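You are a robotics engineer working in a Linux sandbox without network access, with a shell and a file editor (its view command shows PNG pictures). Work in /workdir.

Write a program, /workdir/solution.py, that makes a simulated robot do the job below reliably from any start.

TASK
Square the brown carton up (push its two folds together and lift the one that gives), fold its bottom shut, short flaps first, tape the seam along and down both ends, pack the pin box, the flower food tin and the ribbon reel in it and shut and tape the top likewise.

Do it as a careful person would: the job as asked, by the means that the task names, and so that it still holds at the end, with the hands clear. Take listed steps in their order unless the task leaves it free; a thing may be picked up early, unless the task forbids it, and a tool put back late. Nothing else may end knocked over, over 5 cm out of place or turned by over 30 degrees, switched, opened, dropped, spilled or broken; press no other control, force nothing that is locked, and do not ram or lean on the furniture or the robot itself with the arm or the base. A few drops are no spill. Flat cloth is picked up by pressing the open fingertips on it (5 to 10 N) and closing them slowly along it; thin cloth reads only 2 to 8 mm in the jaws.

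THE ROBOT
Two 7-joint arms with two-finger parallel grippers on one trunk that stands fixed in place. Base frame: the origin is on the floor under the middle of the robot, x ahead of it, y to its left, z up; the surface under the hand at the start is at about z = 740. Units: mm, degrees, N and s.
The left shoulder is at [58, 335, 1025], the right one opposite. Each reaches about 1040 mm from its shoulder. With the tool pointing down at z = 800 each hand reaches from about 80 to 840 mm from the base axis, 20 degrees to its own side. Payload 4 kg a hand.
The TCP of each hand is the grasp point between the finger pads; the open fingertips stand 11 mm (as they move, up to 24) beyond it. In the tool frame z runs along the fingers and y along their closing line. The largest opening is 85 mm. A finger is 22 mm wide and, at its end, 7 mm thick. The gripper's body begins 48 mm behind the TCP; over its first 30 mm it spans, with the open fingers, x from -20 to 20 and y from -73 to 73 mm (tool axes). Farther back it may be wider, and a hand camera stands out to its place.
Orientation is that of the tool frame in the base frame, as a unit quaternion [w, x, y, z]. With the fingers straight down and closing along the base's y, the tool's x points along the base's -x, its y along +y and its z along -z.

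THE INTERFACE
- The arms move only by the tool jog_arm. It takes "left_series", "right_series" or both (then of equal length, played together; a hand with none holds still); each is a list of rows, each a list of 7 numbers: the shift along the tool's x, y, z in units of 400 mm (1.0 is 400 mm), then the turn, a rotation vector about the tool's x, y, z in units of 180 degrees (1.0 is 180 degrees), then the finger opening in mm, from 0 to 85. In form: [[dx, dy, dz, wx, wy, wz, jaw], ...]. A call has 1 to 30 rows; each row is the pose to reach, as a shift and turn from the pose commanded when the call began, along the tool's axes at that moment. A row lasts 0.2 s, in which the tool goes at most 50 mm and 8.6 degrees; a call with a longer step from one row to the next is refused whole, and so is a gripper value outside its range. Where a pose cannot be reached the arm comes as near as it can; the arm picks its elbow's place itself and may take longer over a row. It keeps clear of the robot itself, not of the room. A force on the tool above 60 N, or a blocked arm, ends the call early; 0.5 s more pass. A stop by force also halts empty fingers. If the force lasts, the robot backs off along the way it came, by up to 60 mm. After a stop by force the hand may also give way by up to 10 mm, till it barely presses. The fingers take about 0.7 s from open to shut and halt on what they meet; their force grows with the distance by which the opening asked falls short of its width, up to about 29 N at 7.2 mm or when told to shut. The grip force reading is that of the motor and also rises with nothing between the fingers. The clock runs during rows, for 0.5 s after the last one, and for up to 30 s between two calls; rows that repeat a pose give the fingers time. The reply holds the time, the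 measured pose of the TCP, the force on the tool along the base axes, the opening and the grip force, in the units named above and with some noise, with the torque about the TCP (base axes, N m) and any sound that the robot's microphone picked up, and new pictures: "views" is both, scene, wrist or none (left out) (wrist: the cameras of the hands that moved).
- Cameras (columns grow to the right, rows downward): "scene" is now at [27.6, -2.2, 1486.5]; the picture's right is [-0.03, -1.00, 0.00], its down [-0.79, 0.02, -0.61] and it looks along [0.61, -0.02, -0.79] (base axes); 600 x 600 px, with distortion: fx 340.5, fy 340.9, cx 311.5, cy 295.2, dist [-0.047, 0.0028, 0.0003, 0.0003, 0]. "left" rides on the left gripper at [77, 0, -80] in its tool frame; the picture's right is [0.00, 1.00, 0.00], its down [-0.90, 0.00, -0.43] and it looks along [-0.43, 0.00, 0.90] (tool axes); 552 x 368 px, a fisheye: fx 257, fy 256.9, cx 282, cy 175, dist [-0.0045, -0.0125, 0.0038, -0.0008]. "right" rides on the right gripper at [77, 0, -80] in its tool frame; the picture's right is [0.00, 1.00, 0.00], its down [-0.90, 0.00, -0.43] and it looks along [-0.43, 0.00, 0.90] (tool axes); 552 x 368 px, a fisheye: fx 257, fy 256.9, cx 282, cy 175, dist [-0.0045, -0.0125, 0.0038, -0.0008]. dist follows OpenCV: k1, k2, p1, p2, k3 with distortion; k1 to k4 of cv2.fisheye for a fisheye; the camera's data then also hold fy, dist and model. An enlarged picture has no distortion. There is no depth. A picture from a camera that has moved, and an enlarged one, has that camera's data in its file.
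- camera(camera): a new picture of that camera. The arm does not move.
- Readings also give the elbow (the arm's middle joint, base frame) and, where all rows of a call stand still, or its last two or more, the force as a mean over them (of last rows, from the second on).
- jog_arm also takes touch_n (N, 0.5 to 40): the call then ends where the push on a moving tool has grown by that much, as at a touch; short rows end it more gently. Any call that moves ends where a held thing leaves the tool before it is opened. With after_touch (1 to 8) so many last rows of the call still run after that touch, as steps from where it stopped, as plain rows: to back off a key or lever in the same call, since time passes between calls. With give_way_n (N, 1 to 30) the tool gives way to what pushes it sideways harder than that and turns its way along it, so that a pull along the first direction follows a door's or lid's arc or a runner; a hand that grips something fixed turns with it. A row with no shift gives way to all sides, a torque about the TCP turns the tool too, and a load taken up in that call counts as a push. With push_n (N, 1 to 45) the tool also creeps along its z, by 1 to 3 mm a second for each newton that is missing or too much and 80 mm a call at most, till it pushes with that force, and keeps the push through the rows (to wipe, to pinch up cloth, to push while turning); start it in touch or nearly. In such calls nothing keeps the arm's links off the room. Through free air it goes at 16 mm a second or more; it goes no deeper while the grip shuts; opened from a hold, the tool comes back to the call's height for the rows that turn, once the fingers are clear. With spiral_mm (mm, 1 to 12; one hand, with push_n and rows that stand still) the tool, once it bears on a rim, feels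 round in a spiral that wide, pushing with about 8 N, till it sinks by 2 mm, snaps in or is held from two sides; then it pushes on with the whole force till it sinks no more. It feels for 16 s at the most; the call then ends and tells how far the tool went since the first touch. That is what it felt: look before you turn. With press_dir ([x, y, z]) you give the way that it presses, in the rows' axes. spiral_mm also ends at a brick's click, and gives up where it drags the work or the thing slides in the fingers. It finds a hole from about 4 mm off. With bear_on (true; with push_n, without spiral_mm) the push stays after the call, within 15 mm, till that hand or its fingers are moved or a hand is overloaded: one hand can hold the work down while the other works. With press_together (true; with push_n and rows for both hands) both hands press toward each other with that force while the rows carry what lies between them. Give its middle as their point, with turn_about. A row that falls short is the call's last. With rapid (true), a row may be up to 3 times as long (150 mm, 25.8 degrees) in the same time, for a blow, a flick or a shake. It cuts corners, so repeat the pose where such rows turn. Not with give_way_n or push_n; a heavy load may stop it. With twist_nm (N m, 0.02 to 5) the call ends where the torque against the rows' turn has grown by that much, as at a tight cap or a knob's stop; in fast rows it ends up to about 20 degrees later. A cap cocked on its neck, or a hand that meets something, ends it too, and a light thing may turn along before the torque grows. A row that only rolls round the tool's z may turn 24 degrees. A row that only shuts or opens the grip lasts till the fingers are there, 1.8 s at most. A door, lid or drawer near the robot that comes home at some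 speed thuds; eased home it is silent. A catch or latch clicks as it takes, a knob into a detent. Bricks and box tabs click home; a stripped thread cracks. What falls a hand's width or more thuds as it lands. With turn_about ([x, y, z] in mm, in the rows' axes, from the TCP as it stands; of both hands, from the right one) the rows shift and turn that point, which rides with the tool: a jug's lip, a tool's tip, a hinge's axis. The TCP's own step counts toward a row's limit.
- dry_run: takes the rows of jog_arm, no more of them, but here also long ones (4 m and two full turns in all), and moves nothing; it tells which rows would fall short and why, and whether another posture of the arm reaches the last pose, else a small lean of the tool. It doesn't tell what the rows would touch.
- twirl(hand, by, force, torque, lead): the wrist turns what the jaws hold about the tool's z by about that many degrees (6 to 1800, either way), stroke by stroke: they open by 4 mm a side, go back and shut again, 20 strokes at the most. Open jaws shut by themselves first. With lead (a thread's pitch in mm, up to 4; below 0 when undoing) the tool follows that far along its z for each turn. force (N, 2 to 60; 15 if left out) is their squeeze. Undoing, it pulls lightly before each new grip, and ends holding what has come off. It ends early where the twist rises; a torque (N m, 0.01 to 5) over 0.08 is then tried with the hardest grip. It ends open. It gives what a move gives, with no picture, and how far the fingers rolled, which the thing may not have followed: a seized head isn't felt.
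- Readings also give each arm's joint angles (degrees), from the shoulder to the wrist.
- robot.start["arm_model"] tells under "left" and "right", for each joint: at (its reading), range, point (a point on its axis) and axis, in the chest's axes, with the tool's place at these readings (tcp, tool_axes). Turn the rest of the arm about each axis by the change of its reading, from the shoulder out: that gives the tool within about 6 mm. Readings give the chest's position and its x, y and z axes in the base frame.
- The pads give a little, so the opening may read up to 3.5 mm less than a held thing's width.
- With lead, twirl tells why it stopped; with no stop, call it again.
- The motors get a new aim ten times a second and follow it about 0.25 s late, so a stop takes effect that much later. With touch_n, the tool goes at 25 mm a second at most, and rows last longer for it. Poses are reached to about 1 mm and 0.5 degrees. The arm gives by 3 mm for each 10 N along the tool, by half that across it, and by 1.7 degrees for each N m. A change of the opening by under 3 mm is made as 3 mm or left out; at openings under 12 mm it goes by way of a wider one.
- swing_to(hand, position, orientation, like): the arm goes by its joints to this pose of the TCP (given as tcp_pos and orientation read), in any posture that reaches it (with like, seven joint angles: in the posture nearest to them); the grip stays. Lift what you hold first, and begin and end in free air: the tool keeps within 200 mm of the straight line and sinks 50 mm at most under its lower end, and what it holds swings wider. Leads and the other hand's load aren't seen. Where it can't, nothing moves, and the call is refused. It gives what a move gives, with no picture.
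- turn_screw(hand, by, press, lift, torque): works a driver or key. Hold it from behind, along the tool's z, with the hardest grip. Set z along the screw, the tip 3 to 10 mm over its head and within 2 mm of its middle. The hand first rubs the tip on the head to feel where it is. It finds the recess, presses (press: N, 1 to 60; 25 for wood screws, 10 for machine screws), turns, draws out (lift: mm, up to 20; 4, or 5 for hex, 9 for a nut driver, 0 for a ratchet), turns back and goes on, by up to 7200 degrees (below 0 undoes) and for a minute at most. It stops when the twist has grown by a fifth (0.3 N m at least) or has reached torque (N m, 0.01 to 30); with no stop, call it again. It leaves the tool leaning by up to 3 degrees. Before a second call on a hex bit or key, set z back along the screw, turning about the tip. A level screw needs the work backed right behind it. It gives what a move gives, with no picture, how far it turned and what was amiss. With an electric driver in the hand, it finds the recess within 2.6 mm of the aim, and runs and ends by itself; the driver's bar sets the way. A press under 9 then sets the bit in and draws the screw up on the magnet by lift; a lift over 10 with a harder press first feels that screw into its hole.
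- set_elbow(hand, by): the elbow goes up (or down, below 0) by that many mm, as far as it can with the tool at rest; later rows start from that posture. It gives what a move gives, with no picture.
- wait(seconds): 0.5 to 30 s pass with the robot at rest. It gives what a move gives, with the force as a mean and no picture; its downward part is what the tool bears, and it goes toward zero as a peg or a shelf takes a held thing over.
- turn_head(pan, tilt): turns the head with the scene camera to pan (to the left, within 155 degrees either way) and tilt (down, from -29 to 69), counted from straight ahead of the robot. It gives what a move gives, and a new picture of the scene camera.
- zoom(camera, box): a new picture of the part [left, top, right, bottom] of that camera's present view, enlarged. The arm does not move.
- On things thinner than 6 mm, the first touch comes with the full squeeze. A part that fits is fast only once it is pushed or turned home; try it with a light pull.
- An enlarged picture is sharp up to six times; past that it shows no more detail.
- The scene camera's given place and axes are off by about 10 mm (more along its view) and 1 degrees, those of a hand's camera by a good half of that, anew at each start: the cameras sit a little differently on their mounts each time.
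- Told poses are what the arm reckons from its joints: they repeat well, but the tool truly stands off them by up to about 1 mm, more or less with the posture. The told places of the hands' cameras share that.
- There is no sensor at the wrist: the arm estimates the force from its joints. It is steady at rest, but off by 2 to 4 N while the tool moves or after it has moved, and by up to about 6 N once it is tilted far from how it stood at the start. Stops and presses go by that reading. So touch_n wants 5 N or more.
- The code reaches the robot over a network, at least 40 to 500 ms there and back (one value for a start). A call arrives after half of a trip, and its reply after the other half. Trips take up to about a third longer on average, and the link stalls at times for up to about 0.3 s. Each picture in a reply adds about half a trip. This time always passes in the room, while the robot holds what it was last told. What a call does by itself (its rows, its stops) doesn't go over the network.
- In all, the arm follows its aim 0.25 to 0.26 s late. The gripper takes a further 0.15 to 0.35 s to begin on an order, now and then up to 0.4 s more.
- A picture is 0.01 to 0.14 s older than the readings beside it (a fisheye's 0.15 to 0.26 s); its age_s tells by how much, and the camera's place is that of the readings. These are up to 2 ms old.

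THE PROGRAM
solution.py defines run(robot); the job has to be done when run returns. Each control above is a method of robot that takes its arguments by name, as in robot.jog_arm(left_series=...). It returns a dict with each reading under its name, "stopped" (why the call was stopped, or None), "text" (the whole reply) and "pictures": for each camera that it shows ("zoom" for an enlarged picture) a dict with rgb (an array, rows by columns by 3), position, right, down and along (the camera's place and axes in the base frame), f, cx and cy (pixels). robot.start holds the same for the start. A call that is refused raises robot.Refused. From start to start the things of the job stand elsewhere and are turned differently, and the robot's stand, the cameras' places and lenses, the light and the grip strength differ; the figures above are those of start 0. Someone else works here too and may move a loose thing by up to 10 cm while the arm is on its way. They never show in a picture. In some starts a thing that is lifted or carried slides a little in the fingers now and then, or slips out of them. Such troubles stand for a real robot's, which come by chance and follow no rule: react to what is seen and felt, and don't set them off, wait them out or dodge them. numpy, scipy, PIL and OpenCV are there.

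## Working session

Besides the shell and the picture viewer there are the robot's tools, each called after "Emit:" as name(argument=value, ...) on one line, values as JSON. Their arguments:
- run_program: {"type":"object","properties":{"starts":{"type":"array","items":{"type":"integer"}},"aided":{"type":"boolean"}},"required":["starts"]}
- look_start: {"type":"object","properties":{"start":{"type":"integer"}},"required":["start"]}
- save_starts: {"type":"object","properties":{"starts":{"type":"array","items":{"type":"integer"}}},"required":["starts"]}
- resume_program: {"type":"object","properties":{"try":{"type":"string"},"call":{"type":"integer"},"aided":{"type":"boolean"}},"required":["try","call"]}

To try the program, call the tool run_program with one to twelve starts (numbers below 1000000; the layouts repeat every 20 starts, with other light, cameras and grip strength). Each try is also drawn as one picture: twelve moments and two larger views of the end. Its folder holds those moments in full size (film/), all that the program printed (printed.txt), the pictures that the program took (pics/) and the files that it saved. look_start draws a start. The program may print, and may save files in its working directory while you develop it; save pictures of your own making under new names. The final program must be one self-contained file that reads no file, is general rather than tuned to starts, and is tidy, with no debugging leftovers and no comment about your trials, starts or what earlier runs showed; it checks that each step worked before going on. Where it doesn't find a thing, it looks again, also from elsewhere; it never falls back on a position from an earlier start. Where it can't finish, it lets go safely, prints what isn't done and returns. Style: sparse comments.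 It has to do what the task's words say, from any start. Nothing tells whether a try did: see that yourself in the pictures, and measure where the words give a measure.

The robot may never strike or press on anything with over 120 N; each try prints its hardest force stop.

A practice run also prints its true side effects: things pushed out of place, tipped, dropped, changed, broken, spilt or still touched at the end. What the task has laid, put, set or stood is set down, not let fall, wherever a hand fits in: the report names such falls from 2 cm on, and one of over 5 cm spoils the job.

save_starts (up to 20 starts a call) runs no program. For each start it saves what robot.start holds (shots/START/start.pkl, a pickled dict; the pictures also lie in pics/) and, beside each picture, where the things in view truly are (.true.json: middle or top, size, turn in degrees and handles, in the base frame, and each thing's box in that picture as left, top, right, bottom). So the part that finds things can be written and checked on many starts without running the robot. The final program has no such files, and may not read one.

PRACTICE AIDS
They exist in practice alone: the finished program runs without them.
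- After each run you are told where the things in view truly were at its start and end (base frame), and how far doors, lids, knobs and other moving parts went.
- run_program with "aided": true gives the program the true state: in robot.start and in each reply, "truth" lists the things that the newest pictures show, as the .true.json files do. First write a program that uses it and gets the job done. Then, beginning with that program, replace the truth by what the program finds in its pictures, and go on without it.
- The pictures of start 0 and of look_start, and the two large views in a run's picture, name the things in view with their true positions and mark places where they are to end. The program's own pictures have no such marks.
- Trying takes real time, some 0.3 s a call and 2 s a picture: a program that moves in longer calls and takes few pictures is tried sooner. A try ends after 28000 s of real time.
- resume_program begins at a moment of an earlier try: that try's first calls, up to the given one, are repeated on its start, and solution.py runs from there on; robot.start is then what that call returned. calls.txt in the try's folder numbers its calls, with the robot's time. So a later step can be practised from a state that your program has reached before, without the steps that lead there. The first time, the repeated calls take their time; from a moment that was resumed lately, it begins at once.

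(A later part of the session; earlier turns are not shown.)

```bash
cd /workdir; sed -n 300,645p dev/parts/f_job.py
```

```text
        backstop = self.opening(90)['left']
        if norm(arms.aim['left'].p - backstop.p) > 15:
            self.stand_by(left=270, right=-180)
            arms.fly({'left': shifted(backstop, Z * 90 - u * 15)})
            arms.move({'left': [shifted(backstop, -u * 12), shifted(backstop, -u * 4)]}, step=12)
        arms.fly({'right': shifted(pushing(carton.skew, 55), Z * 70)})
        arms.move({'right': [pushing(carton.skew, 45)]})
        arms.move({'right': [pushing(skew) for skew in np.linspace(carton.skew, 95, 19)]}, step=8)
        arms.move({'right': [between(pushing(95), drawing(95, 10), k) for k in np.linspace(0.1, 1, 10)]}, hold=2)
        arms.move({'left': [shifted(arms.aim['left'], Z * 10 - u * 15), shifted(arms.aim['left'], Z * 190 - u * 110)]})
        arms.move({'right': [drawing(skew, np.interp(skew, (105, 130), (10, 6))) for skew in range(98, 138, 3)]},
                  hold=50)
        arms.move({'right': [drawing(skew, 4) for skew in range(132, 89, -6)]}, hold=1)
        arms.move({'right': [drawing(90, -10), drawing(90, -90)]}, step=20)
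        self.stand_by(left=90, right=-90)
        self.measure_skew()

    def square(self):
        carton = self.carton
        if carton.skew < 10:
            self.arrange()
        if carton.skew < 25:
            self.open_up()
        for slack in (5, 5, 9):
            self.bend_over()
            carton.squared = abs(carton.skew - 90) < slack
            if carton.squared:
                return
        raise Failed('the carton does not stay square')

    # ---- turning the carton

    def roll(self, turn=90, last=Y):
        """Tip the carton away from the robot between both hands, and set it on the work spot, square to last."""
        arms, carton = self.arms, self.carton
        axis = np.argmax(abs(carton.place.R[1]))
        if axis == 1:
            raise Failed('the carton lies with its ends toward the hands')
        off_middle = 25 if abs(carton.place.R[2, 2]) > 0.9 else 0
        half = (HALF_U if axis == 0 else HALF_D) + BOARD + 0.2

        def hands(middle, across, degrees, gap):
            up = rot(across, degrees - turn / 2) @ Z
            grip = middle + rot(across, degrees) @ Z * off_middle
            poses = {}
            for hand, side in SIDE.items():
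                R = frame(-side * across * cos(40) - up * sin(40), up)
                poses[hand] = Pose(grip + side * across * (half + gap) - R @ vec(11, 0, tip_length(60)), R, 60)
            return poses

        def across():
            return toward(carton.place.R[:, axis], Y)

        self.spot = work_spot(np.vstack([thing.posts() for thing in self.loose()]), self.edge,
                              self.leaflet.posts()[:, 0].min() - 10)
        self.stand_by(left=90, right=-90)
        self.approach(carton, lambda: hands(carton.middle() + Z * 60, across(), 0, 70))
        start, first = carton.middle(), across()
        depths = [carton.extent(rot(first, -degrees) @ -Z) for degrees in np.linspace(0, turn, 10)]
        carry, goal = TABLE + max(depths) + 11, at_height(self.spot, TABLE + depths[-1])
        arms.together([hands(start, first, 0, 25)])
        free = arms.force('left') - arms.force('right')
        arms.together([hands(start, first, 0, -4.5)], step=6, hold=2)
        if (arms.force('left') - arms.force('right') - free) @ first < 5:
            arms.together([hands(start, first, 0, -7)], step=6, hold=2)
            half -= 2.5
        arms.together([hands(at_height(start, carry), first, 0, -4.5)], step=15)
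        arms.together([hands(at_height(start + (goal - start) * k, carry), unit(first + (last - first) * k), turn * k,
                             -4.5) for k in (1 / 3, 2 / 3, 1)], step=20, turn=6)
        arms.together([hands(goal + Z * 10, last, turn, -4.5)], step=15)
        arms.together([hands(goal, last, turn, -4.5)], step=4, hold=1)
        arms.together([hands(goal, last, turn, 10)], step=4)
        arms.together([hands(goal, last, turn, 30), hands(goal + Z * 60, last, turn, 70)])
        carton.place = Place(goal, rot(last, turn) @ rot(Z, heading(last) - heading(first)) @ carton.place.R)
        self.stand_by(left=90, right=-90)
        self.locate(carton)

    def turn_up(self, end):
        for _ in range(3):
            if self.carton.place.R[2, 1] * end < 0.9:
                self.roll()

    def swivel(self, by):
        """Turn the standing carton on the table by a pinch on a long flap."""
        arms, carton = self.arms, self.carton
        flap = toward(carton.place.R[:, 2], rot(Z, -by / 2) @ vec(-1, -1, 0))
        yaw = min((wrap(heading(flap) + k, -180) for k in (90, -90)), key=lambda yaw: abs(yaw + by / 2 + 200))

        def pinch(share, lift=0, jaw=0):
            p, R = carton.middle(), carton.place.R
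            out = rot(Z, by * share) @ toward(R[:, 2], flap)
            point = p + (at_height(self.spot, p[2]) - p) * share + out * (HALF_D + BOARD / 2)
            along = toward(np.cross(Z, out), direction(yaw + by * share))
            return Pose(point + Z * (HINGE['long'] + FLAP - 8 + lift), frame(-Z, -along), jaw)

        self.stand_by(right=yaw)
        arms.move({'right': [shifted(arms.aim['right'], Z * max(0, pinch(0, 70).p[2] - arms.aim['right'].p[2]))]})
        self.approach(carton, lambda: {'right': pinch(0, 70, 40)})
        if arms.move({'right': [pinch(0, 40, 40), pinch(0, 0, 40)]}, step=10, touch_n=10):
            raise Failed('the fingers met the flap')
        if not 1.5 < arms.grip('right', 0) < 9:
            raise Failed('the flap is not between the fingers')
        arms.move({'right': [pinch(share) for share in np.linspace(0, 1, 15)[1:]]}, step=20)
        arms.grip('right', 40)
        arms.move({'right': [pinch(1, 70, 40)]})
        arms.shift({'right': -Y * 150})
        carton.place = Place(at_height(self.spot, carton.place.p[2]), rot(Z, by) @ carton.place.R)

    def off_yaw(self, yaw):
        return (yaw - heading(self.carton.place.R[:, 0]) + 90) % 180 - 90

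    def on_spot(self, yaw, degrees, distance):
        return abs(self.off_yaw(yaw)) < degrees and norm((self.carton.middle() - self.spot)[:2]) < distance

    def face(self, yaw):
        """Turn the carton till its seam runs at this yaw."""
        for _ in range(3):
            if self.on_spot(yaw, 9, 25):
                return
            by = self.off_yaw(yaw)
            if abs(by) > 60 and (by > 0) != (abs(cos(yaw)) > 0.7):
                by -= 180 * np.sign(by)
            self.swivel(by)
            self.stand_by()
            self.locate(self.carton)
        raise Failed('the carton does not turn')

    # ---- flaps

    def on_flap(self, kind, outward, fold, off, radius, R):
        """Shut fingertips on the outside of a flap of the upper end."""
        hinge = self.carton.middle() + Z * HINGE[kind] + outward * (HALF_U if kind == 'short' else HALF_D)
        normal = outward * cos(fold) + Z * sin(fold)
        return touching(R, 0, hinge + (Z * cos(fold) - outward * sin(fold)) * radius + normal * (BOARD + off), normal)

    def fold_short(self, end):
        """The short flaps spring back too, so they are pushed deep into the carton and held there."""
        arms, carton = self.arms, self.carton

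        def hands(fold, off=0, lift=0):
            poses = {}
            for hand, side in SIDE.items():
                outward = toward(carton.place.R[:, 0], Y * side)
                R = leaning(-outward, np.interp(fold, (100, 150), (15, 10)), outward)
                poses[hand] = shifted(self.on_flap('short', outward, fold, off, 48, R), Z * lift)
            return poses

        self.turn_up(end)
        self.face(-90)
        for deepest in (156, 166):
            self.stand_by(left=270, right=-270)
            self.approach(carton, lambda: hands(0, 45, 50))
            arms.together([hands(0, 20)])
            arms.together([hands(fold) for fold in np.linspace(0, deepest, 21)], step=10, hold=40)
            arms.together([hands(fold) for fold in range(deepest - 10, 60, -10)], step=12)
            arms.together([hands(60, 0, 90)])
            self.stand_by()
            carton.folds[end][1::2] = 85, 85
            carton.reshape()
            if min(self.measure_folds(self.locate(carton), end, (1, 3))) >= 84:
                return
        raise Failed('the short flaps do not stay down')

    def fold_long(self, end):
        arms, carton = self.arms, self.carton

        def hands(fold, off=0, lift=0):
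            poses = {}
            for hand, side in SIDE.items():
                outward = toward(carton.place.R[:, 2], Y * side)
                pose = self.on_flap('long', outward, fold, off, np.interp(fold, (0, 90), (56, 46)),
                                    leaning(-outward, 42, Z))
                poses[hand] = shifted(pose, Z * lift)
            return poses

        if min(carton.folds[end][1::2]) < 84:
            self.fold_short(end)
        self.face(SEAM_YAW)
        self.stand_by(left=100, right=-80)
        self.approach(carton, lambda: hands(0, 70, 30))
        arms.together([hands(0, 15)])
        if arms.together([hands(fold) for fold in range(0, 51, 5)], step=6, touch_n=20):
            arms.together([hands(10, 10), hands(10, 50, 20)], step=10)
            carton.folds[end][1::2] = 78, 78
            raise Failed('the long flaps jam on the short ones')
        arms.together([hands(fold) for fold in range(55, 101, 5)], step=6, hold=2)
        arms.together([hands(fold) for fold in range(90, 30, -10)], step=10)
        arms.together([hands(30, 50, 20)])
        self.stand_by()
        carton.folds[end][::2] = 47, 47
        carton.reshape()
        if min(self.measure_folds(self.locate(carton), end, (0, 2))) < 33:
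            raise Failed('the long flaps are not folded')

    # ---- taping

    def gun_grasp(self, point, facing=1, lift=0):
        p, R = self.gun.place
        return Pose(p + R @ point + Z * lift, frame(-Z, facing * R[:, 0]), 50)

    def note_gun_home(self):
        # It comes down nose first and slides forward as it settles.
        self.put_back.setdefault('right', (self.gun, self.gun.place, self.gun_grasp(GUN_GRIP - 8 * X, lift=2)))

    def tip_gun(self):
        """Press on the roll of a gun that stands on edge and draw it over, onto its plate if there is room."""
        arms, gun = self.arms, self.gun
        away = toward(gun.place.R[:, 2], X - Y)

        def hand(radius, degrees=-4):
            foot = at_height(gun.place.p + gun.place.R @ HUB, TABLE) + way * 24
            return touching(frame(-Z, away), 0, foot + radius * (way * sin(degrees) + Z * cos(degrees)), Z)

        way = -gun.place.R[:, 2]
        if clearance(hand(109, 45), self.carton.posts()) < 10 or hand(109, 45).p[0] < self.edge + 30:
            way = away
        self.stand_by(right=-270)
        self.approach(gun, lambda: {'right': shifted(hand(109), Z * 110)})
        arms.move({'right': [hand(135)]})
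        if not arms.move({'right': [hand(97)]}, step=4, touch_n=8):
            raise Failed('the tape gun is not under the fingers')
        radius = arms.pose('right').p[2] - hand(0).p[2] - 3
        arms.move({'right': [hand(radius, degrees) for degrees in range(0, 46, 3)]}, step=6, hold=2)
        arms.shift({'right': Z * 130})
        self.park()
        self.find(gun, self.eyes.overview())
        if gun.on_edge():
            raise Failed('the tape gun stays on edge')

    def drag_gun(self):
        """Draw the gun away from the carton under two fingertips, and turn its nose away from the robot."""
        arms, gun = self.arms, self.gun

        def hand(lift, shift=0, by=0):
            hub = at_height(gun.place.p + gun.place.R @ HUB, TABLE + 54 + lift)
            return touching(rot(Z, by) @ leaning(Y, 12, -Y), 80, hub + shift, Z)

        self.stand_by(right=-270)
        self.approach(gun, lambda: {'right': hand(110)})
        arms.move({'right': [hand(25)]})
        if not arms.move({'right': [hand(-12)]}, step=4, touch_n=8):
            raise Failed('the tape gun is not under the fingers')
        self.note_gun_home()
        lift = arms.pose('right').p[2] - hand(0).p[2] - 7
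        shift = at_height(self.spot + vec(80, -275, 0) - hand(0).p, 0)
        yaw = wrap(heading(gun.place.R[:, 0]), -90)
        by = np.clip(yaw, -30, 30) - yaw
        turning = [hand(lift, shift, by * share) for share in np.linspace(0, 1, 9)]
        arms.move({'right': [hand(lift), hand(lift, Y * shift[1]), *turning]}, step=14, turn=5, hold=1)
        arms.shift({'right': Z * 130})
        self.park()
        self.find(gun, self.eyes.overview())

    def grip_gun(self, point, facing=1, shallow=0):
        arms, gun = self.arms, self.gun

        def grasp(lift):
            return self.gun_grasp(point, facing, shallow + lift)

        self.stand_by(right=-180)
        self.approach(gun, lambda: {'right': grasp(130)})
        arms.move({'right': [grasp(65)]})
        if arms.move({'right': [grasp(0)]}, step=5, touch_n=10):
            raise Failed('the fingers met the tape gun')
        if not 18 < arms.grip('right', 0) < 27:
            raise Failed('the tape gun is not in the fingers')
        arms.carrying.add('right')
        self.note_gun_home()

    def turn_gun_over(self):
        """Hang the gun by the end of its handle, swing it under the hand and lay it down on its other side."""
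        arms, gun, facing = self.arms, self.gun, np.sign(self.gun.place.R[0, 0])
        goal, shallow = Place(self.spot + vec(45, -265, GUN_HEIGHT), rot(Z, -15)), 11

        def raised(place, degrees, lean, camera):
            nose, length = direction(heading(place.R[:, 0])), ROLLER[0] + ROLLER_RADIUS - HANDLE_END[0]
            swing = (length * nose - GUN_HEIGHT * Z) * (1 - cos(degrees)) + length * Z * sin(degrees)
            return Pose(place.p + place.R @ HANDLE_END + swing + Z * shallow, leaning(nose, lean, camera * nose), jaw)

        self.grip_gun(HANDLE_END, facing, shallow)
        # The full squeeze may hold it level.
        jaw = arms.pose('right').jaw - 4
        arms.grip('right', jaw)
        arms.move({'right': [raised(gun.place, degrees, 0, facing) for degrees in range(10, 51, 10)]}, step=15)
        arms.shift({'right': Z * 65}, step=15)
        lowering = [raised(goal, degrees, 0.75 * degrees, -facing) for degrees in range(80, -1, -10)]
        arms.fly({'right': shifted(lowering[0], Z * 20)})
        arms.move({'right': lowering[:-1]}, step=15)
        arms.move({'right': lowering[-1:]}, step=4, touch_n=10)
        arms.carrying.discard('right')
        arms.grip('right', 50)
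        arms.shift({'right': Z * 130})
        gun.place = goal

    def beside_carton(self, z):
        return vec(500, self.carton.middle()[1] - 205, z)

    def free_gun(self):
        """A gun that has fallen may stand on edge, lie against the carton or be upside down."""
        gun = self.gun
        if gun.on_edge():
            self.tip_gun()
        for _ in range(3):
            room = [clearance(self.gun_grasp(point), self.carton.posts()) for point in (GUN_GRIP, HANDLE_END)]
            askew = gun.place.R[2, 2] > 0 and not -125 < heading(gun.place.R[:, 0]) < 55
            if askew or min(room) < 0 or gaps(self.spot, gun.posts()).min() < 90:
                self.drag_gun()
        if gun.place.R[2, 2] < 0:
            self.turn_gun_over()

    def take_gun(self):
        """Bring the gun beside the carton with its nose just off the table, and turn it away from there."""
        arms = self.arms
        self.grip_gun(GUN_GRIP)
        arms.shift({'right': Z * 115}, step=25)
        arms.move({'right': [Pose(self.beside_carton(arms.aim['right'].p[2]), down(-180), 0)]}, step=15, turn=4)
        arms.move({'right': [Pose(self.beside_carton(TABLE + 200), down(RIGHTING_YAW - 90), 0)]}, turn=6)

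    def set_down(self, hand, above=240, shift=0):
        """Put what the hand took back where it lay, or aside from there."""
        arms, (thing, place, grasp) = self.arms, self.put_back[hand]
        goal = shifted(grasp, shift)
        arms.fly({hand: shifted(goal, Z * above)._replace(jaw=0)})
        arms.move({hand: [shifted(goal, Z * above / 2)._replace(jaw=0)]})
        arms.move({hand: [shifted(goal, Z * 10)._replace(jaw=0)]}, step=12)
        arms.carrying.discard(hand)
        arms.move({hand: [goal._replace(jaw=0)]}, step=5, hold=1)
        arms.grip(hand, goal.jaw)
        del self.put_back[hand]
        thing.place = Place(place.p + shift, place.R)
        arms.shift({hand: Z * 130})

    @staticmethod
    def gun_attitude(seam, pitch):
        """Hanging nose down in the seam's plane; pitch swings the nose along the seam."""
        return frame(np.cross(Z, seam), seam * sin(pitch) - Z * cos(pitch))

    def right_gun(self):
        """The gun droops in the jaws. Swing it against a left fingertip till it hangs square to the hand."""
        arms, middle = self.arms, self.beside_carton(TABLE + 315)
        middle[0] = max(middle[0], self.edge + 175)
        plane = direction(RIGHTING_YAW)
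        right = np.cross(Z, plane)

        def swung(degrees):
            return rot(Y, -degrees) @ np.diag([1., -1, -1])
```

```bash
cd /workdir; cat dev/parts/a_base.py dev/parts/d_arms.py dev/parts/e_plan.py
```

```text
"""Square a flat carton up, tape its bottom, pack three things in it and tape its top."""
import re
from collections import namedtuple
from contextlib import suppress
from functools import partial
from itertools import product, takewhile

import cv2
import numpy as np
from scipy import ndimage
from scipy.optimize import least_squares
from scipy.spatial.transform import Rotation

X, Y, Z = np.eye(3)
TABLE = 740.0
SIDE = {'left': 1, 'right': -1}

Pose = namedtuple('Pose', 'p R jaw')
Place = namedtuple('Place', 'p R')
Stowing = namedtuple('Stowing', 'width lower slide facing leans')


class Failed(Exception):
    """A step did not have the result that it should have."""


class OutOfReach(Failed):
    pass


# ---------------------------------------------------------------- geometry

def vec(*values):
    return np.array(values, float)


def cos(degrees):
    return np.cos(np.radians(degrees))


def sin(degrees):
    return np.sin(np.radians(degrees))


def norm(v):
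    return np.linalg.norm(v, axis=-1)


def unit(v):
    return v / norm(v)[..., None]


def at_height(p, z):
    return vec(p[0], p[1], z)


def heading(v):
    return np.degrees(np.arctan2(v[1], v[0]))


def direction(yaw):
    return vec(cos(yaw), sin(yaw), 0)


def wrap(degrees, middle=0):
    return (degrees - middle + 180) % 360 + middle - 180


def toward(v, way):
    """v or its opposite, whichever points more along way."""
    return v if v @ way >= 0 else -v


def turned(rotvec):
    return Rotation.from_rotvec(rotvec).as_matrix()


def rot(axis, degrees):
    return turned(unit(axis) * np.radians(degrees))


def rotvec(R):
    return Rotation.from_matrix(R).as_rotvec()


def frame(z, x):
    z = unit(z)
    x = unit(x - z * (x @ z))
    return np.column_stack([x, np.cross(z, x), z])


def down(yaw):
    return frame(-Z, -direction(yaw))


def leaning(way, degrees, camera):
    """Fingers down but tipped toward way, with the hand's camera on the given side."""
    return frame(way * sin(degrees) - Z * cos(degrees), camera)


def tip_length(jaw):
    return np.sqrt(57.15 ** 2 - (jaw / 2 - 5) ** 2) - 32.1 - 0.6 * (1 - jaw / 85)


def touching(R, jaw, point, normal):
    """The pose in which the fingertips just touch a face at this point."""
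    half = 11 * abs(normal @ R[:, 0]) + (jaw / 2 + 7) * abs(normal @ R[:, 1])
    return Pose(point + normal * half - R[:, 2] * tip_length(jaw), R, jaw)


def shifted(pose, by):
    return pose._replace(p=pose.p + by)


# ---------------------------------------------------------------- moving the arms

def between(a, b, share):
    return Pose(a.p + (b.p - a.p) * share, a.R @ turned(rotvec(a.R.T @ b.R) * share), a.jaw + (b.jaw - a.jaw) * share)


def tilt_and_yaw(hand, R):
    """The yaw is counted within the range of that hand's last joint."""
    axis = np.cross(R[:, 2], Z)
    tilt = axis * np.arccos(np.clip(-R[2, 2], -1, 1)) / max(norm(axis), 1e-9)
    return tilt, wrap(heading(-turned(-tilt) @ R[:, 0]), SIDE[hand] * 145)


def swept(hand, a, b, share):
    """Part of the way from a to b, with the hand turning the way round that its wrist allows."""
    (tilt0, yaw0), (tilt1, yaw1) = tilt_and_yaw(hand, a.R), tilt_and_yaw(hand, b.R)
    R = turned(tilt0 + (tilt1 - tilt0) * share) @ down(yaw0 + (yaw1 - yaw0) * share)
    return Pose(a.p + (b.p - a.p) * share, R, b.jaw)


class Arms:
    """Takes the hands through poses in the base frame. Ways are given as {hand: [poses]}."""

    def __init__(self, robot):
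        self.robot, self.reply = robot, robot.start
        self.aim = {hand: self.pose(hand)._replace(jaw=85) for hand in SIDE}
        self.carrying = set()
        self.heard = []

    def pose(self, hand):
        R = Rotation.from_quat(np.roll(self.reply[hand + '_orientation'], -1)).as_matrix()
        return Pose(np.array(self.reply[hand + '_tcp_pos']), R, self.reply[hand + '_gripper_width'])

    def force(self, hand):
        return np.array(self.reply[hand + '_contact_force'])

    def moment(self, hand):
        return np.array(self.reply[hand + '_moment'])

    def forget_aims(self, hands=SIDE):
        self.aim.update({hand: self.pose(hand)._replace(jaw=self.aim[hand].jaw) for hand in hands})

    def miss(self, hand):
        """How far the hand is from its aim, in mm and degrees."""
        aim, pose = self.aim[hand], self.pose(hand)
        return vec(norm(aim.p - pose.p), np.degrees(norm(rotvec(aim.R.T @ pose.R))))

    def row(self, hand, pose):
        aim = self.aim[hand]
        return [*map(float, (pose.p - aim.p) @ aim.R / 400), *map(float, rotvec(aim.R.T @ pose.R) / np.pi),
                float(np.clip(pose.jaw, 0, 85))]

    def play(self, rows, **options):
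        """Returns True if a touch ended it."""
        while True:
            count = min(30, *map(len, rows.values()))
            self.reply = self.robot.jog_arm(**options, **{
                hand + '_series': [self.row(hand, pose) for pose in poses[:count]] for hand, poses in rows.items()})
            text, stopped = self.reply['text'], self.reply['stopped']
            self.heard += re.findall(r'\w+', ' '.join(re.findall(r'heard: (.*)', text)))
            if stopped and (row := re.search(r'row (\d+)', stopped)):
                count = min(count, int(row[1]))
            self.aim.update({hand: poses[count - 1] for hand, poses in rows.items()})
            short = any((self.miss(hand) > (20, 10)).any() for hand in rows)
            if stopped or 'out of reach' in text:
                self.forget_aims()
            if stopped and 'left the tool' in stopped:
                if lost := {hand for hand in self.carrying if f'{hand} hand' in stopped}:
                    self.carrying -= lost
                    raise Failed('it slipped out of the fingers')
                rows = {hand: [between(self.aim[hand], poses[count - 1], 0.5)] + poses[count - 1:]
                        for hand, poses in rows.items()}
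                continue
            if stopped and 'touch_n' in options and 'as was asked' in stopped:
                return True
            if stopped:
                raise Failed(stopped)
            if 'out of reach' in text and short:
                raise OutOfReach('a pose is out of reach')
            rows = {hand: poses[count:] for hand, poses in rows.items()}
            if not all(rows.values()):
                return False
            if 'out of reach' in text:
                rows = {hand: [between(self.aim[hand], poses[0], k) for k in (1 / 3, 2 / 3)] + poses
                        for hand, poses in rows.items()}

    def move(self, ways, step=40, turn=8, hold=0, **options):
        """Straight from pose to pose, at most step mm and turn degrees a row; hold rows let the force settle."""
        rows = {hand: [self.aim[hand]] for hand in ways}
        for i in range(max(map(len, ways.values()))):
            legs = {hand: (rows[hand][-1], way[min(i, len(way) - 1)]) for hand, way in ways.items()}
            count = max(int(max(norm(b.p - a.p) / step, np.degrees(norm(rotvec(a.R.T @ b.R))) / turn) * 0.999) + 1
                        for a, b in legs.values())
            for hand, (a, b) in legs.items():
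                rows[hand] += [between(a, b, k / count) for k in range(1, count + 1)]
        return self.play({hand: poses[1:] + poses[-1:] * hold for hand, poses in rows.items()}, **options)

    def together(self, stages, **options):
        """stages is a list of {hand: pose}."""
        return self.move({hand: [stage[hand] for stage in stages] for hand in stages[0]}, **options)

    def fly(self, goals, **options):
        """Through free air, where an empty hand also shows whether a stop has put its aim out."""
        count = 1
        for hand, goal in goals.items():
            start = self.aim[hand]
            (tilt0, yaw0), (tilt1, yaw1) = tilt_and_yaw(hand, start.R), tilt_and_yaw(hand, goal.R)
            turn = np.hypot(np.degrees(norm(tilt1 - tilt0)), yaw1 - yaw0)
            count = max(count, int(max(norm(goal.p - start.p) / 45, turn / 7.6)) + 1)
        self.move({hand: [swept(hand, self.aim[hand], goal, k / count) for k in range(1, count + 1)]
                   for hand, goal in goals.items()}, step=48, turn=8.3, **options)
        if astray := [hand for hand in goals if hand not in self.carrying and (self.miss(hand) > (2, 1)).any()]:
            self.move({hand: [self.aim[hand]] for hand in astray}, hold=2)
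            self.forget_aims(astray)

    def flipped(self, hand):
        """Whether the wrist is bent the wrong way, in which it soon runs into its joints' ends."""
        return self.reply[hand + '_joint angles'][5] < 0

    def swing(self, goals):
        """By the joints, into a posture with the elbow out and the wrist in the middle of its range."""
        for hand, goal in goals.items():
            orientation = np.roll(Rotation.from_matrix(goal.R).as_quat(), 1)
            self.reply = self.robot.swing_to(hand=hand, position=goal.p.tolist(), orientation=orientation.tolist(),
                                             like=[-40, 14, -35, 92, 8, 78, 5])
        self.forget_aims()

    def shift(self, shifts, **options):
        return self.move({hand: [shifted(self.aim[hand], by)] for hand, by in shifts.items()}, **options)

    def grip(self, hand, jaw):
        self.play({hand: [self.aim[hand]._replace(jaw=jaw)]})
        return self.pose(hand).jaw


# ---------------------------------------------------------------- planning

FLAT_HALF = vec(HALF_U + HALF_D, HINGE['long'] + FLAP)
HANDS_HALF = vec(HALF_U + HALF_D + 62, 70)
GRASP_HEIGHT = 20


def excess(value, low, high):
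    return np.maximum(0, np.maximum(low - value, value - high))


def overlap(x, y, yaw, half, posts):
    """How deep the posts stand in a rectangle at each of these places; below 0, how far off they are."""
    c, s, deepest = cos(yaw), sin(yaw), -np.inf
    for post in posts:
        dx, dy = post[0] - x, post[1] - y
        u, h = abs(dx * c + dy * s) - half[0], abs(dy * c - dx * s) - half[1]
        distance = np.hypot(np.maximum(u, 0), np.maximum(h, 0)) + np.minimum(np.maximum(u, h), 0)
        deepest = np.maximum(deepest, post[2] - distance)
    return deepest


def drag_route(start, fixed, movable, edge):
    """Places (x, y, yaw) by which the flat carton gets to lie across the robot with room at both folds.

    fixed is the posts that must not be touched, movable those of each thing that could be set aside.
    The route holds only the start if the carton lies well enough.
    """
    cell, origin = vec(12, 12, 5), np.array((18, 20, 36))
    x, y, yaw = np.meshgrid(*[at + size * np.arange(-k, k) for at, size, k in zip(start, cell, origin)], indexing='ij')
    flat, hands = (overlap(x, y, yaw, half, fixed) for half in (FLAT_HALF, HANDS_HALF))
    final = (8 * excess(wrap(yaw, -90), -96, -84) + 2 * excess(x, max(470, edge + 110), 590) + excess(y, -215, -70)
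             + 1.5 * np.maximum(np.maximum(flat, hands) + 15, 0) + 10 * np.maximum(np.maximum(flat, hands), 0))
    toll = 0.5 * np.maximum(flat + 8, 0) + 0.3 * excess(x, edge + 85, 720)
    for posts in movable:
        flat, hands = (overlap(x, y, yaw, half, posts) for half in (FLAT_HALF, HANDS_HALF))
        final += 30 * ramp(np.maximum(flat, hands), -12, 0)
        toll += 2 * ramp(flat, 0, 10)
    toll[[0, -1]] = toll[:, [0, -1]] = 1e6
    steps = np.stack(np.meshgrid(*[(-1, 0, 1)] * 3, indexing='ij'), -1)
    cost = final
    for _ in range(60):
        cost = np.minimum(final, toll + ndimage.grey_erosion(cost, structure=-norm(steps), mode='wrap'))
    route = [origin]
    while cost[tuple(route[-1] % cost.shape)] < final[tuple(route[-1] % cost.shape)] and len(route) < 70:
        options = [(cost[tuple((route[-1] + step) % cost.shape)] + norm(step), tuple(step))
                   for step in steps.reshape(-1, 3) if step.any()]
        route.append(route[-1] + min(options)[1])
    if final[tuple(origin)] - final[tuple(route[-1] % cost.shape)] < 45:
        route = route[:1]
    return start + (route - origin) * cell


def hindrance(route, posts):
    """How deep the posts stand in the flat carton's way or where the hands need room at its folds."""
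    return max(overlap(*route.T, FLAT_HALF, posts).max() - 12, overlap(*route[-1:].T, HANDS_HALF, posts).max())


def free_spot(thing, route, posts, edge):
    """The shift to the nearest place that is clear of other things and of the flat carton's route, if it has one."""
    options = []
    for x, y in product(np.arange(edge + 50, 680, 15), np.arange(60, 275, 15)):
        shift = at_height((x, y), thing.place.p[2]) - thing.place.p
        moved = thing.posts() + (*shift[:2], 0, 0)
        room = (gaps(moved[:, :3] * (1, 1, 0), posts).min(1) - moved[:, 2]).min()
        in_the_way = 0 if route is None else max(0, hindrance(route, moved) + 25)
        options.append((norm(shift) + 8 * in_the_way + 4 * max(0, 50 - room), shift))
    return min(options, key=lambda option: option[0])[1]


def work_spot(posts, edge, foot):
    """Where the carton can be turned and taped: clear of the table's edge, the leaflet and loose things."""
    spots = np.stack(np.meshgrid(np.arange(470, 590, 5.), np.arange(-190, -85, 5.), TABLE), -1).reshape(-1, 3)
    cost = (3 * excess(spots[:, 0], edge + 116, foot - 209) + 0.15 * norm(spots - vec(510, -135, TABLE))
            + np.maximum(0, 175 - gaps(spots, posts).min(1)))
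    return spots[cost.argmin()]


def holding(middle, camera, lean, roll, jaw):
    """The left hand's pose with this point between the pads."""
    R = rot(camera, roll) @ leaning(-camera, lean, camera)
    return Pose(middle - R[:, 2] * 8, R, jaw)


def best_grasp(thing, stowing, posts):
    """The pose in which to take a thing, and its lean."""
    yaws = heading(thing.place.R[:, 0]) + np.arange(0, 360, thing.symmetry or 15)
    options = []
    for yaw, lean, roll, play in product(yaws, stowing.leans, (0, -10, 10), (22, 13)):
        height = TABLE + GRASP_HEIGHT + 32 * abs(sin(roll))
        pose = holding(at_height(thing.place.p, height), direction(yaw), lean, roll, stowing.width + play)
        wrist = tilt_and_yaw('left', pose.R)[1]
        room = min(clearance(shifted(pose, Z * lift), posts) for lift in (0, 40))
        cost = (1.5 * abs(roll) + 0.3 * abs(lean) - play + np.interp(room, (-50, 0, 14), (600, 28, 0))
                + 2 * excess(wrist, 0, 280) + 0.03 * abs(wrist - 90 * (1 + stowing.facing))
                + 2000 * excess(stretch('left', shifted(pose, Z * 60)), 0.42, 0.95))
        options.append((cost, pose, lean))
    return min(options, key=lambda option: option[0])[1:]
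```

```bash
cd /workdir; cat dev/parts/b_models.py dev/parts/c_vision.py
```

```text
# ---------------------------------------------------------------- shapes

PLAIN, CARD, TAPE, RED, BLUE, GREEN, DARK, WHITE = range(8)


class Prism:
    """A convex outline drawn out along z. A model is a list of these."""

    def __init__(self, colour, outline, low, high, origin=np.zeros(3), axes=np.eye(3)):
        self.colour = colour
        a, b = (origin + np.c_[outline, np.full(len(outline), z)] @ axes.T for z in (low, high))
        after = np.roll(np.arange(len(a)), -1)
        self.edges = [*zip(a, a[after]), *zip(b, b[after]), *zip(a, b)]
        sides = unit(np.cross(a[after] - a, axes[:, 2]))
        sides *= np.sign(sides[0] @ (a[0] - a.mean(0)))
        self.normals = np.vstack([sides, -axes[:, 2], axes[:, 2]])
        self.offsets = (self.normals * np.vstack([a, a[0], b[0]])).sum(1)


def rectangle(x0, x1, y0, y1):
    return [(x0, y0), (x1, y0), (x1, y1), (x0, y1)]


def circle(radius, x=0, y=0):
    return [(x + radius * cos(a), y + radius * sin(a)) for a in range(0, 360, 15)]


def link(a, b, radius):
    along = heading(np.subtract(b, a))
    return [(end[0] + radius * cos(along + turn + k), end[1] + radius * sin(along + turn + k))
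            for end, turn in ((b, 0), (a, 180)) for k in (-90, -45, 0, 45, 90)]


# The carton's axes: u along its seams, h from bottom to top, d across; the origin is its middle.
HALF_U, HALF_D, BOARD, FLAP = 100, 70, 3.5, 71
HINGE = {'short': 47, 'long': 51}
BOTTOM, TOP = -1, 1


def carton_model(skew, folds):
    """skew is 90 when it is square; folds holds four flap angles for either end."""
    rise = 2 * HALF_D * vec(cos(skew), 0, sin(skew))
    left, right = vec(-HALF_U, 0, -HALF_D), vec(HALF_U, 0, -HALF_D)
    corners = [left, right, right + rise, left + rise]
    model = []
    for i, kind in enumerate(('long', 'short') * 2):
        a, b = corners[i], corners[(i + 1) % 4]
        along, half = unit(b - a), norm(b - a) / 2
        out = np.cross(Y, along)
        middle = (a + b + out * BOARD) / 2
        wall = rectangle(-half, half, -HINGE[kind], HINGE[kind])
        model.append(Prism(CARD, wall, -BOARD / 2, BOARD / 2, middle, np.c_[along, Y, out]))
        for end in (BOTTOM, TOP):
            way = end * Y * cos(folds[end][i]) - out * sin(folds[end][i])
            model.append(Prism(CARD, rectangle(BOARD - half, half - BOARD, 0, FLAP), -BOARD / 2, BOARD / 2,
                               middle + end * Y * HINGE[kind], np.c_[along, way, np.cross(along, way)]))
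    return model


# The gun's axes: x from handle to nose, z along its roll, upward as it lies on its side plate.
ROLLER, ROLLER_RADIUS = vec(141.5, -50.5, 0), 12
GUN_GRIP, HANDLE_END, HUB, GUN_HEIGHT = vec(-48, -17, -1), vec(-116, -17, 0), vec(36.5, 8, 0), 29
GUN = [Prism(RED, rectangle(-151, -25, -27, -8), -16, 15),
       Prism(TAPE, circle(54.5, *HUB[:2]), -24, 24),
       Prism(RED, circle(37.5, *HUB[:2]), -24, 24.5),
       Prism(PLAIN, circle(ROLLER_RADIUS, *ROLLER[:2]), -25, 25)]

CALIBRATION_JAW = 58
FINGERS = [Prism(colour, np.array(outline) * (1, side), -half, half, axes=np.c_[Z, Y, -X])
           for side in (1, -1) for colour, half, outline in (
               (DARK, 18, link((-77.7, 61.8), (-30.4, 54.6), 5.7)),
               (DARK, 19, link((-75.6, 13.1), (-24, 36.1), 6)),
               (DARK, 13, [(-36, 48.4), (-24.4, 52.5), (-21, 42.9), (-33.6, 39.8)]),
               (DARK, 7, rectangle(-30, 13, 36, 42.5)),
               (PLAIN, 11, rectangle(-18.6, 19.7, 28.5, 36)),
               (DARK, 15, [(-77, 0), (-77, 40), (-49.6, 18), (-47.5, 15), (-47.5, 0)]))]


class Thing:
    """Something on the table. discs are (x, y, radius, height) in its own axes and cover it."""
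    least_score = 0.8

    def __init__(self, name, colour, model, height, discs, symmetry):
        self.name, self.colour, self.model, self.symmetry = name, colour, model, symmetry
        self.height, self.discs = height, np.array(discs, float)
        self.place = Place(vec(0, 0, TABLE + height / 2), np.eye(3))
        self.packed = False

    def middle(self):
        return self.place.p

    def radius(self):
        return (norm(self.discs[:, :2]) + self.discs[:, 2]).max()

    def rests(self):
        """The ways in which it may lie on the table."""
        return [self.place]

    def posts(self):
        """Upright cylinders (x, y, radius, top) that the hands have to keep clear of."""
        feet = self.place.p + self.discs[:, :2] @ self.place.R[:, :2].T
        return np.c_[feet[:, :2], self.discs[:, 2], TABLE + self.discs[:, 3]]


class Carton(Thing):
    least_score = 0.55

    def __init__(self):
        super().__init__('carton', CARD, None, 2 * (HALF_D + BOARD), [], 180)
        self.skew, self.squared, self.folds = 2, False, {BOTTOM: [0] * 4, TOP: [0] * 4}
        self.reshape()

    def reshape(self):
        self.model = carton_model(self.skew, self.folds)

    def middle(self):
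        return self.place.p + self.place.R @ vec(cos(self.skew), 0, sin(self.skew) - 1) * HALF_D

    def radius(self):
        return 165 + 45 * cos(self.skew)

    def posts(self):
        marks = np.vstack([np.linspace(a, b, 12) for prism in self.model for a, b in prism.edges[:4]])
        marks = self.place.p + marks @ self.place.R.T
        return np.c_[marks[:, :2], np.full(len(marks), 6), marks[:, 2] + BOARD]

    def extent(self, way):
        """How far the squared carton reaches from its middle in this direction."""
        u, h, d = way @ self.place.R
        ends = BOARD / 2 if min(self.folds[TOP if h > 0 else BOTTOM]) > 80 else FLAP - 0.5
        return abs(u) * (HALF_U + BOARD) + abs(h) * (HINGE['long'] + ends) + abs(d) * (HALF_D + BOARD)

    def rests(self):
        if not self.squared:
            return [self.place]
        turns = [rot(Z, yaw) @ R for R in (np.eye(3), rot(Y, 90)) for yaw in (0, 180)] + [rot(X, 90), rot(X, -90)]
        return [Place(at_height(self.place.p, TABLE + self.extent(-self.place.R @ R[2])), R) for R in turns]

    def seam(self):
        """The way along the seam toward the robot."""
        return toward(self.place.R[:, 0], -X)


class Gun(Thing):
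    least_score = 0.7

    def __init__(self):
        plate = [(137, -57), (143, -49), (126, -26), (77, 12), (-37, 23), (-42, -33), (101, -46)]
        discs = [(36, 8, 55, 58), (105, -35, 28, 54), (141, -50, 14, 55), (-15, 5, 30, 4)]
        discs += [(x, -17, 13, 45) for x in range(-142, -20, 15)]
        super().__init__('tape gun', RED, GUN + [Prism(PLAIN, plate, -29, -27)], 2 * GUN_HEIGHT, discs, 360)

    def on_edge(self):
        return abs(self.place.R[2, 2]) < 0.5

    def rests(self):
        """On its side plate, on its other side, and on edge either way up."""
        return [Place(Z * (TABLE + height), rot(Y, pitch) @ rot(X, roll))
                for height, pitch, roll in ((GUN_HEIGHT, 0, 0), (27, -4, 180), (49, -21, -90), (45, -7, 90))]


def leaflet():
    sheet = Prism(WHITE, rectangle(-210, 210, 0, 282), -1, 0, -Z * 132, frame(Z * sin(20) - X * cos(20), -Y))
    discs = [(x, y, 10, 3 * x + 15) for x in (10, 35, 60, 85) for y in range(-200, 201, 20)]
    return Thing('leaflet', WHITE, [sheet], 264, discs, 360)


def goods():
    """Each thing to pack, its width in the jaws, and how it goes in.

    It is lowered and then slid along the seam, to stations counted from the carton's middle away from the
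    robot. The hand's camera faces the same way (1) or back (-1), and the wrist leans toward it.
    """
    box = [Prism(BLUE, rectangle(-40, 40, -25, 25), -14, 14)]
    reel = [Prism(RED, circle(26.5), -15, 15)]
    tin = [Prism(GREEN, circle(24.5), -20, 20), Prism(PLAIN, circle(25.7), 10, 19.5)]
    halves = [(x, 0, 32, 28) for x in (-17, 17)]
    return {Thing('pin box', BLUE, box, 28, halves, 180): Stowing(50, -50, -59, 1, (15, 22)),
            Thing('ribbon reel', RED, reel, 30, [(0, 0, 27, 30)], 0): Stowing(54, 64, 72, -1, (22, 28)),
            Thing('flower food tin', GREEN, tin, 40, [(0, 0, 26, 40)], 0): Stowing(52, 12, 12, 1, (-12, -25))}


TABLE_EDGE = [Prism(CARD, rectangle(0, 2, -400, 400), -30, 0)]


def gaps(points, posts):
    """Distance from each point to each post."""
    aside = norm(points[..., None, :2] - posts[:, :2]) - posts[:, 2]
    return np.hypot(np.maximum(aside, 0), np.maximum(points[..., None, 2] - posts[:, 3], 0))


def clearance(pose, posts):
    half = pose.jaw / 2
    balls = np.array([ball for s in (1, -1) for ball in (
        (0, s * (half + 5), 12, 11), (0, s * (half + 7), -8, 11), (0, s * (half + 22), -30, 15),
        (0, s * 56, -72, 17), (55, s * 25, -143, 27))] + [
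        (79, 0, -92, 23), (-35, 0, -98, 22), (0, 0, -90, 40), (0, 0, -160, 47), (0, 0, -235, 47), (0, 0, -310, 50)])
    return (gaps(pose.p + balls[:, :3] @ pose.R.T, posts) - balls[:, 3:]).min()


def stretch(hand, pose):
    """The share of the arm's length that the pose takes."""
    return norm(pose.p - pose.R[:, 2] * 310 - vec(58, SIDE[hand] * 335, 1025)) / 725


# ---------------------------------------------------------------- finding things in pictures

def cast(model, eye, rays):
    """Depth, face normal and colour of what each ray meets first."""
    depth, normal, colour = np.full(len(rays), 1e6), np.zeros_like(rays), np.full(len(rays), PLAIN)
    for prism in model:
        slope = rays @ prism.normals.T + 1e-12
        reach = (prism.offsets - prism.normals @ eye) / slope
        enter = np.where(slope < 0, reach, -np.inf)
        near = enter.max(1)
        hit = (near < np.where(slope > 0, reach, np.inf).min(1)) & (near < depth)
        depth[hit], normal[hit], colour[hit] = near[hit], prism.normals[enter.argmax(1)[hit]], prism.colour
    return depth, normal, colour


def visible_edges(model, eye, spacing):
    """Points on the edges that show from eye, the way across each, and the colours on both sides."""
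    a, b = np.array([edge for prism in model for edge in prism.edges]).transpose(1, 0, 2)
    counts = np.maximum(1, norm(b - a) / spacing).astype(int)
    share = np.concatenate([(np.arange(n) + 0.5) / n for n in counts])
    along = np.repeat(b - a, counts, 0)
    points = np.repeat(a, counts, 0) + along * share[:, None]
    across = unit(np.cross(along, points - eye))
    (d1, n1, c1), (d2, n2, c2) = (cast(model, eye, unit(points + across * k - eye)) for k in (0.6, -0.6))
    differ = (c1 != c2) | (abs(d1 - d2) > 12) | ((n1 * n2).sum(1) < 0.9)
    keep = differ & (abs(np.minimum(d1, d2) - norm(points - eye)) < 3.5)
    return points[keep], across[keep], c1[keep], c2[keep]


def ramp(value, none, full):
    return np.clip((value - none) / (full - none), 0, 1)


def blurred(image, sigma):
    return cv2.GaussianBlur(image, (0, 0), sigma)


def gradient(image):
    return np.stack([cv2.Sobel(image, -1, 1, 0), cv2.Sobel(image, -1, 0, 1)], -1) / 8


class Picture:
    """An enlarged picture. white is the table's colour; mount corrects the camera's given pose."""

    def __init__(self, shot, white=None, mount=np.zeros(6)):
        axes = np.column_stack([shot['right'], shot['down'], shot['along']])
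        self.eye = np.array(shot['position']) + axes @ mount[:3]
        self.axes = axes @ turned(np.radians(mount[3:]))
        self.f, self.centre = shot['f'], vec(shot['cx'], shot['cy'])
        rgb = blurred(shot['rgb'].astype(np.float32), 0.8) + 2
        self.rgb = rgb / np.float32(np.median(rgb) if white is None else white)
        self.fields = {}

    def project(self, points):
        local = (points - self.eye) @ self.axes
        return self.centre + self.f * local[..., :2] / local[..., 2:]

    def sample(self, image, points):
        """The image's values at rows of points."""
        return cv2.remap(image, self.project(points).astype(np.float32), None, cv2.INTER_LINEAR)

    def mask(self, colour):
        r, g, b = self.rgb.transpose(2, 0, 1)
        light = (r + g + b) / 3
        warm, purple = (r - b) / (3 * light), (r - 2 * g + b) / (3 * light)
        ramps = {CARD: ((warm, .06, .13), (purple, .18, .1)),
                 TAPE: ((warm, .24, .32), (purple, .18, .1)),
                 RED: ((purple, .1, .22),),
                 BLUE: ((warm, -.1, -.2),),
                 GREEN: ((purple, -.1, -.22),),
                 DARK: ((light, .62, .45),),
                 WHITE: ((light, 1.1, 1.4),)}[colour]
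        return np.prod([ramp(*arguments) for arguments in ramps], 0)

    def field(self, colour, sigma):
        """The slope of a colour's mask or, for PLAIN, the doubled direction of any edge."""
        key = colour, sigma
        if key not in self.fields:
            if colour != PLAIN:
                self.fields[key] = gradient(blurred(self.mask(colour), sigma)) * (2.5 * sigma)
            else:
                slope = gradient(np.log(self.rgb))
                gx, gy = slope[..., 0], slope[..., 1]
                scale = blurred((gx * gx + gy * gy).sum(2), 3) + 0.02 ** 2
                doubled = np.dstack([(gx * gx - gy * gy).sum(2), (2 * gx * gy).sum(2)]) / scale[..., None]
                self.fields[key] = blurred(doubled, sigma) * (0.4 * sigma)
        return self.fields[key]

    def agreement(self, model, place, blur):
        """Points on the model's edges, and a function that tells how well they match the picture at some shifts."""
        points, across, outer, inner = visible_edges(model, (self.eye - place.p) @ place.R, max(3, 2 * blur - 2))
        points, across = points @ place.R.T + place.p, across @ place.R.T
        nx, ny = unit(self.project(points + across) - self.project(points)).T
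        sigma = 1.2 * 1.15 ** max(0, round(np.log(blur * self.f / norm(place.p - self.eye) / 1.2) / np.log(1.15)))
        weights = {PLAIN: np.c_[nx * nx - ny * ny, 2 * nx * ny] / len(points)}
        borders = max(1, np.sum(outer != inner))
        for colour in {*outer, *inner} - {PLAIN}:
            sign = (outer == colour) * 1.0 - (inner == colour)
            weights[colour] = np.c_[nx, ny] * sign[:, None] * min(1, blur / 3) / borders

        def match(marks, shifts=np.zeros((1, 3))):
            marks, shifts = (np.float32(v @ self.axes).T for v in (marks - self.eye, shifts))
            x, y, z = np.ascontiguousarray(marks)[:, None] + np.ascontiguousarray(shifts)[..., None]
            pixels = [k / z * np.float32(self.f) + np.float32(centre) for k, centre in zip((x, y), self.centre)]
            return sum(cv2.remap(self.field(colour, sigma), *pixels, cv2.INTER_LINEAR).reshape(len(z), -1)
                       @ np.float32(weight).ravel() for colour, weight in weights.items())
        return points, match

    def score(self, model, place):
        points, match = self.agreement(model, place, 2)
        return match(points)[0]

    def fit(self, model, place, reach, turn, plane=np.eye(3), finest=0.3):
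        """Slide and turn the model in a plane, coarse to fine, till its edges lie on the picture's."""
        step = np.clip(reach / 6, 2, 9)
        while step > finest:
            points, match = self.agreement(model, place, step * 0.8)
            middle = points.mean(0)
            notch = np.degrees(step / norm(points - middle).max())
            shifts = step * np.arange(-(reach // step), reach // step + 1)
            shifts = np.dstack(np.meshgrid(shifts, shifts)).reshape(-1, 2) @ plane[:, :2].T
            options = []
            for degrees in notch * np.arange(-(turn // notch), turn // notch + 1):
                R = rot(plane[:, 2], degrees)
                scores = match((points - middle) @ R.T + middle, shifts)
                options.append((scores.max(), R, shifts[scores.argmax()]))
            _, R, shift = max(options, key=lambda option: option[0])
            place = Place(middle + R @ (place.p - middle) + shift, R @ place.R)
            reach, turn, step = step * 1.25, min(turn, notch * 1.25), step / 2.5
        return place

    def best(self, model, places):
        return max(places, key=lambda place: self.score(model, place))

    def search(self, thing, rest):
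        """The likeliest place of a thing anywhere in the picture, lying as it does at rest."""
        offset, radius = rest.R @ thing.place.R.T @ (thing.place.p - thing.middle()), thing.radius()
        grid = np.meshgrid(np.arange(280, 900, 5.), np.arange(-750, 450, 5.), rest.p[2] - offset[2])
        grid = np.stack(grid, -1)[:, :, 0]
        mask = self.sample(self.mask(thing.colour), grid)
        size = radius / 15 if thing.colour == CARD else 4
        blobs = blurred(mask, size) - blurred(mask, 2 * size)
        peaks = np.flatnonzero(blobs == ndimage.maximum_filter(blobs, 15))
        places = []
        for seed in grid.reshape(-1, 3)[peaks[np.argsort(-blobs.flat[peaks])[:4 if thing.colour == CARD else 6]]]:
            for yaw in range(0, max(thing.symmetry, 1), 60):
                start = Place(seed + rot(Z, yaw) @ offset, rot(Z, yaw) @ rest.R)
                places.append(self.fit(thing.model, start, min(radius * 0.7, 110), min(thing.symmetry, 33), finest=2))
        return self.fit(thing.model, self.best(thing.model, places), 8, min(thing.symmetry, 4))


class Eyes:
    def __init__(self, robot):
        self.robot = robot
        self.scene = robot.turn_head(pan=-10, tilt=50)['pictures']['scene']
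        self.white, self.mount = None, np.zeros(6)

    def shot(self, centre, radius):
        view = centre - self.scene['position']
        depth = view @ self.scene['along']
        size = self.scene['rgb'].shape[0]
        half = np.clip(self.scene['f'] * radius * norm(view) / depth ** 2, size / 12, size / 2)
        middle = vec(self.scene['cx'], self.scene['cy'])
        middle += self.scene['f'] * vec(view @ self.scene['right'], view @ self.scene['down']) / depth
        corner = np.clip(middle - half, 0, size - 2 * half).astype(int)
        box = [*corner.tolist(), *(corner + int(2 * half)).tolist()]
        return self.robot.zoom(camera='scene', box=box)['pictures']['zoom']

    def look(self, centre, radius):
        return Picture(self.shot(centre, radius), self.white, self.mount)

    def look_from(self, hand):
        return Picture(self.robot.zoom(camera=hand, box=[112, 5, 452, 345])['pictures']['zoom'], self.white)

    def overview(self):
        """The whole work place; the commonest colour on the table sets the white."""
        shot = self.shot(vec(560, -130, TABLE + 60), 480)
        grid = np.stack(np.meshgrid(np.arange(430, 720, 4.), np.arange(-620, 260, 4.), TABLE), -1)[:, :, 0]
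        picture = Picture(shot, 1, self.mount)
        colours = picture.sample(picture.rgb, grid).reshape(-1, 3)
        colours = colours[colours.all(1)]
        tints = colours / colours.sum(1, keepdims=True)
        near = np.ones(len(tints), bool)
        for spread in (0.05, 0.03, 0.02):
            near = norm(tints - np.median(tints[near], 0)) < spread
        self.white = np.median(colours[near], 0)
        return Picture(shot, self.white, self.mount)

    def calibrate(self, views):
        """Correct the scene camera's pose by pictures of the fingers at known poses. Returns the misfit in mm."""
        for reach, turn in ((50, 4), (12, 2), (4, 1)):
            marks = []
            for shot, poses in views:
                picture = Picture(shot, None, self.mount)
                for pose in poses:
                    seen = picture.fit(FINGERS, Place(pose.p, pose.R), reach, turn, frame(pose.p - picture.eye, Y))
                    ray = unit(seen.p - 35 * seen.R[:, 2] - picture.eye) @ picture.axes
                    marks.append((ray, pose.p - 35 * pose.R[:, 2]))
            rays, points = map(np.array, zip(*marks))
            axes = np.column_stack([self.scene[key] for key in ('right', 'down', 'along')])

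            def misfit(mount):
                local = ((points - self.scene['position']) @ axes - mount[:3]) @ turned(np.radians(mount[3:]))
                return np.cross(local, rays)

            self.mount = least_squares(lambda mount: np.r_[misfit(mount).ravel(), mount / (25, 25, 40, 2, 2, 2)],
                                       self.mount, loss='soft_l1').x
        return np.sort(norm(misfit(self.mount)))[-2]
```

View /workdir/runs/077_start62/drop_57.jpg

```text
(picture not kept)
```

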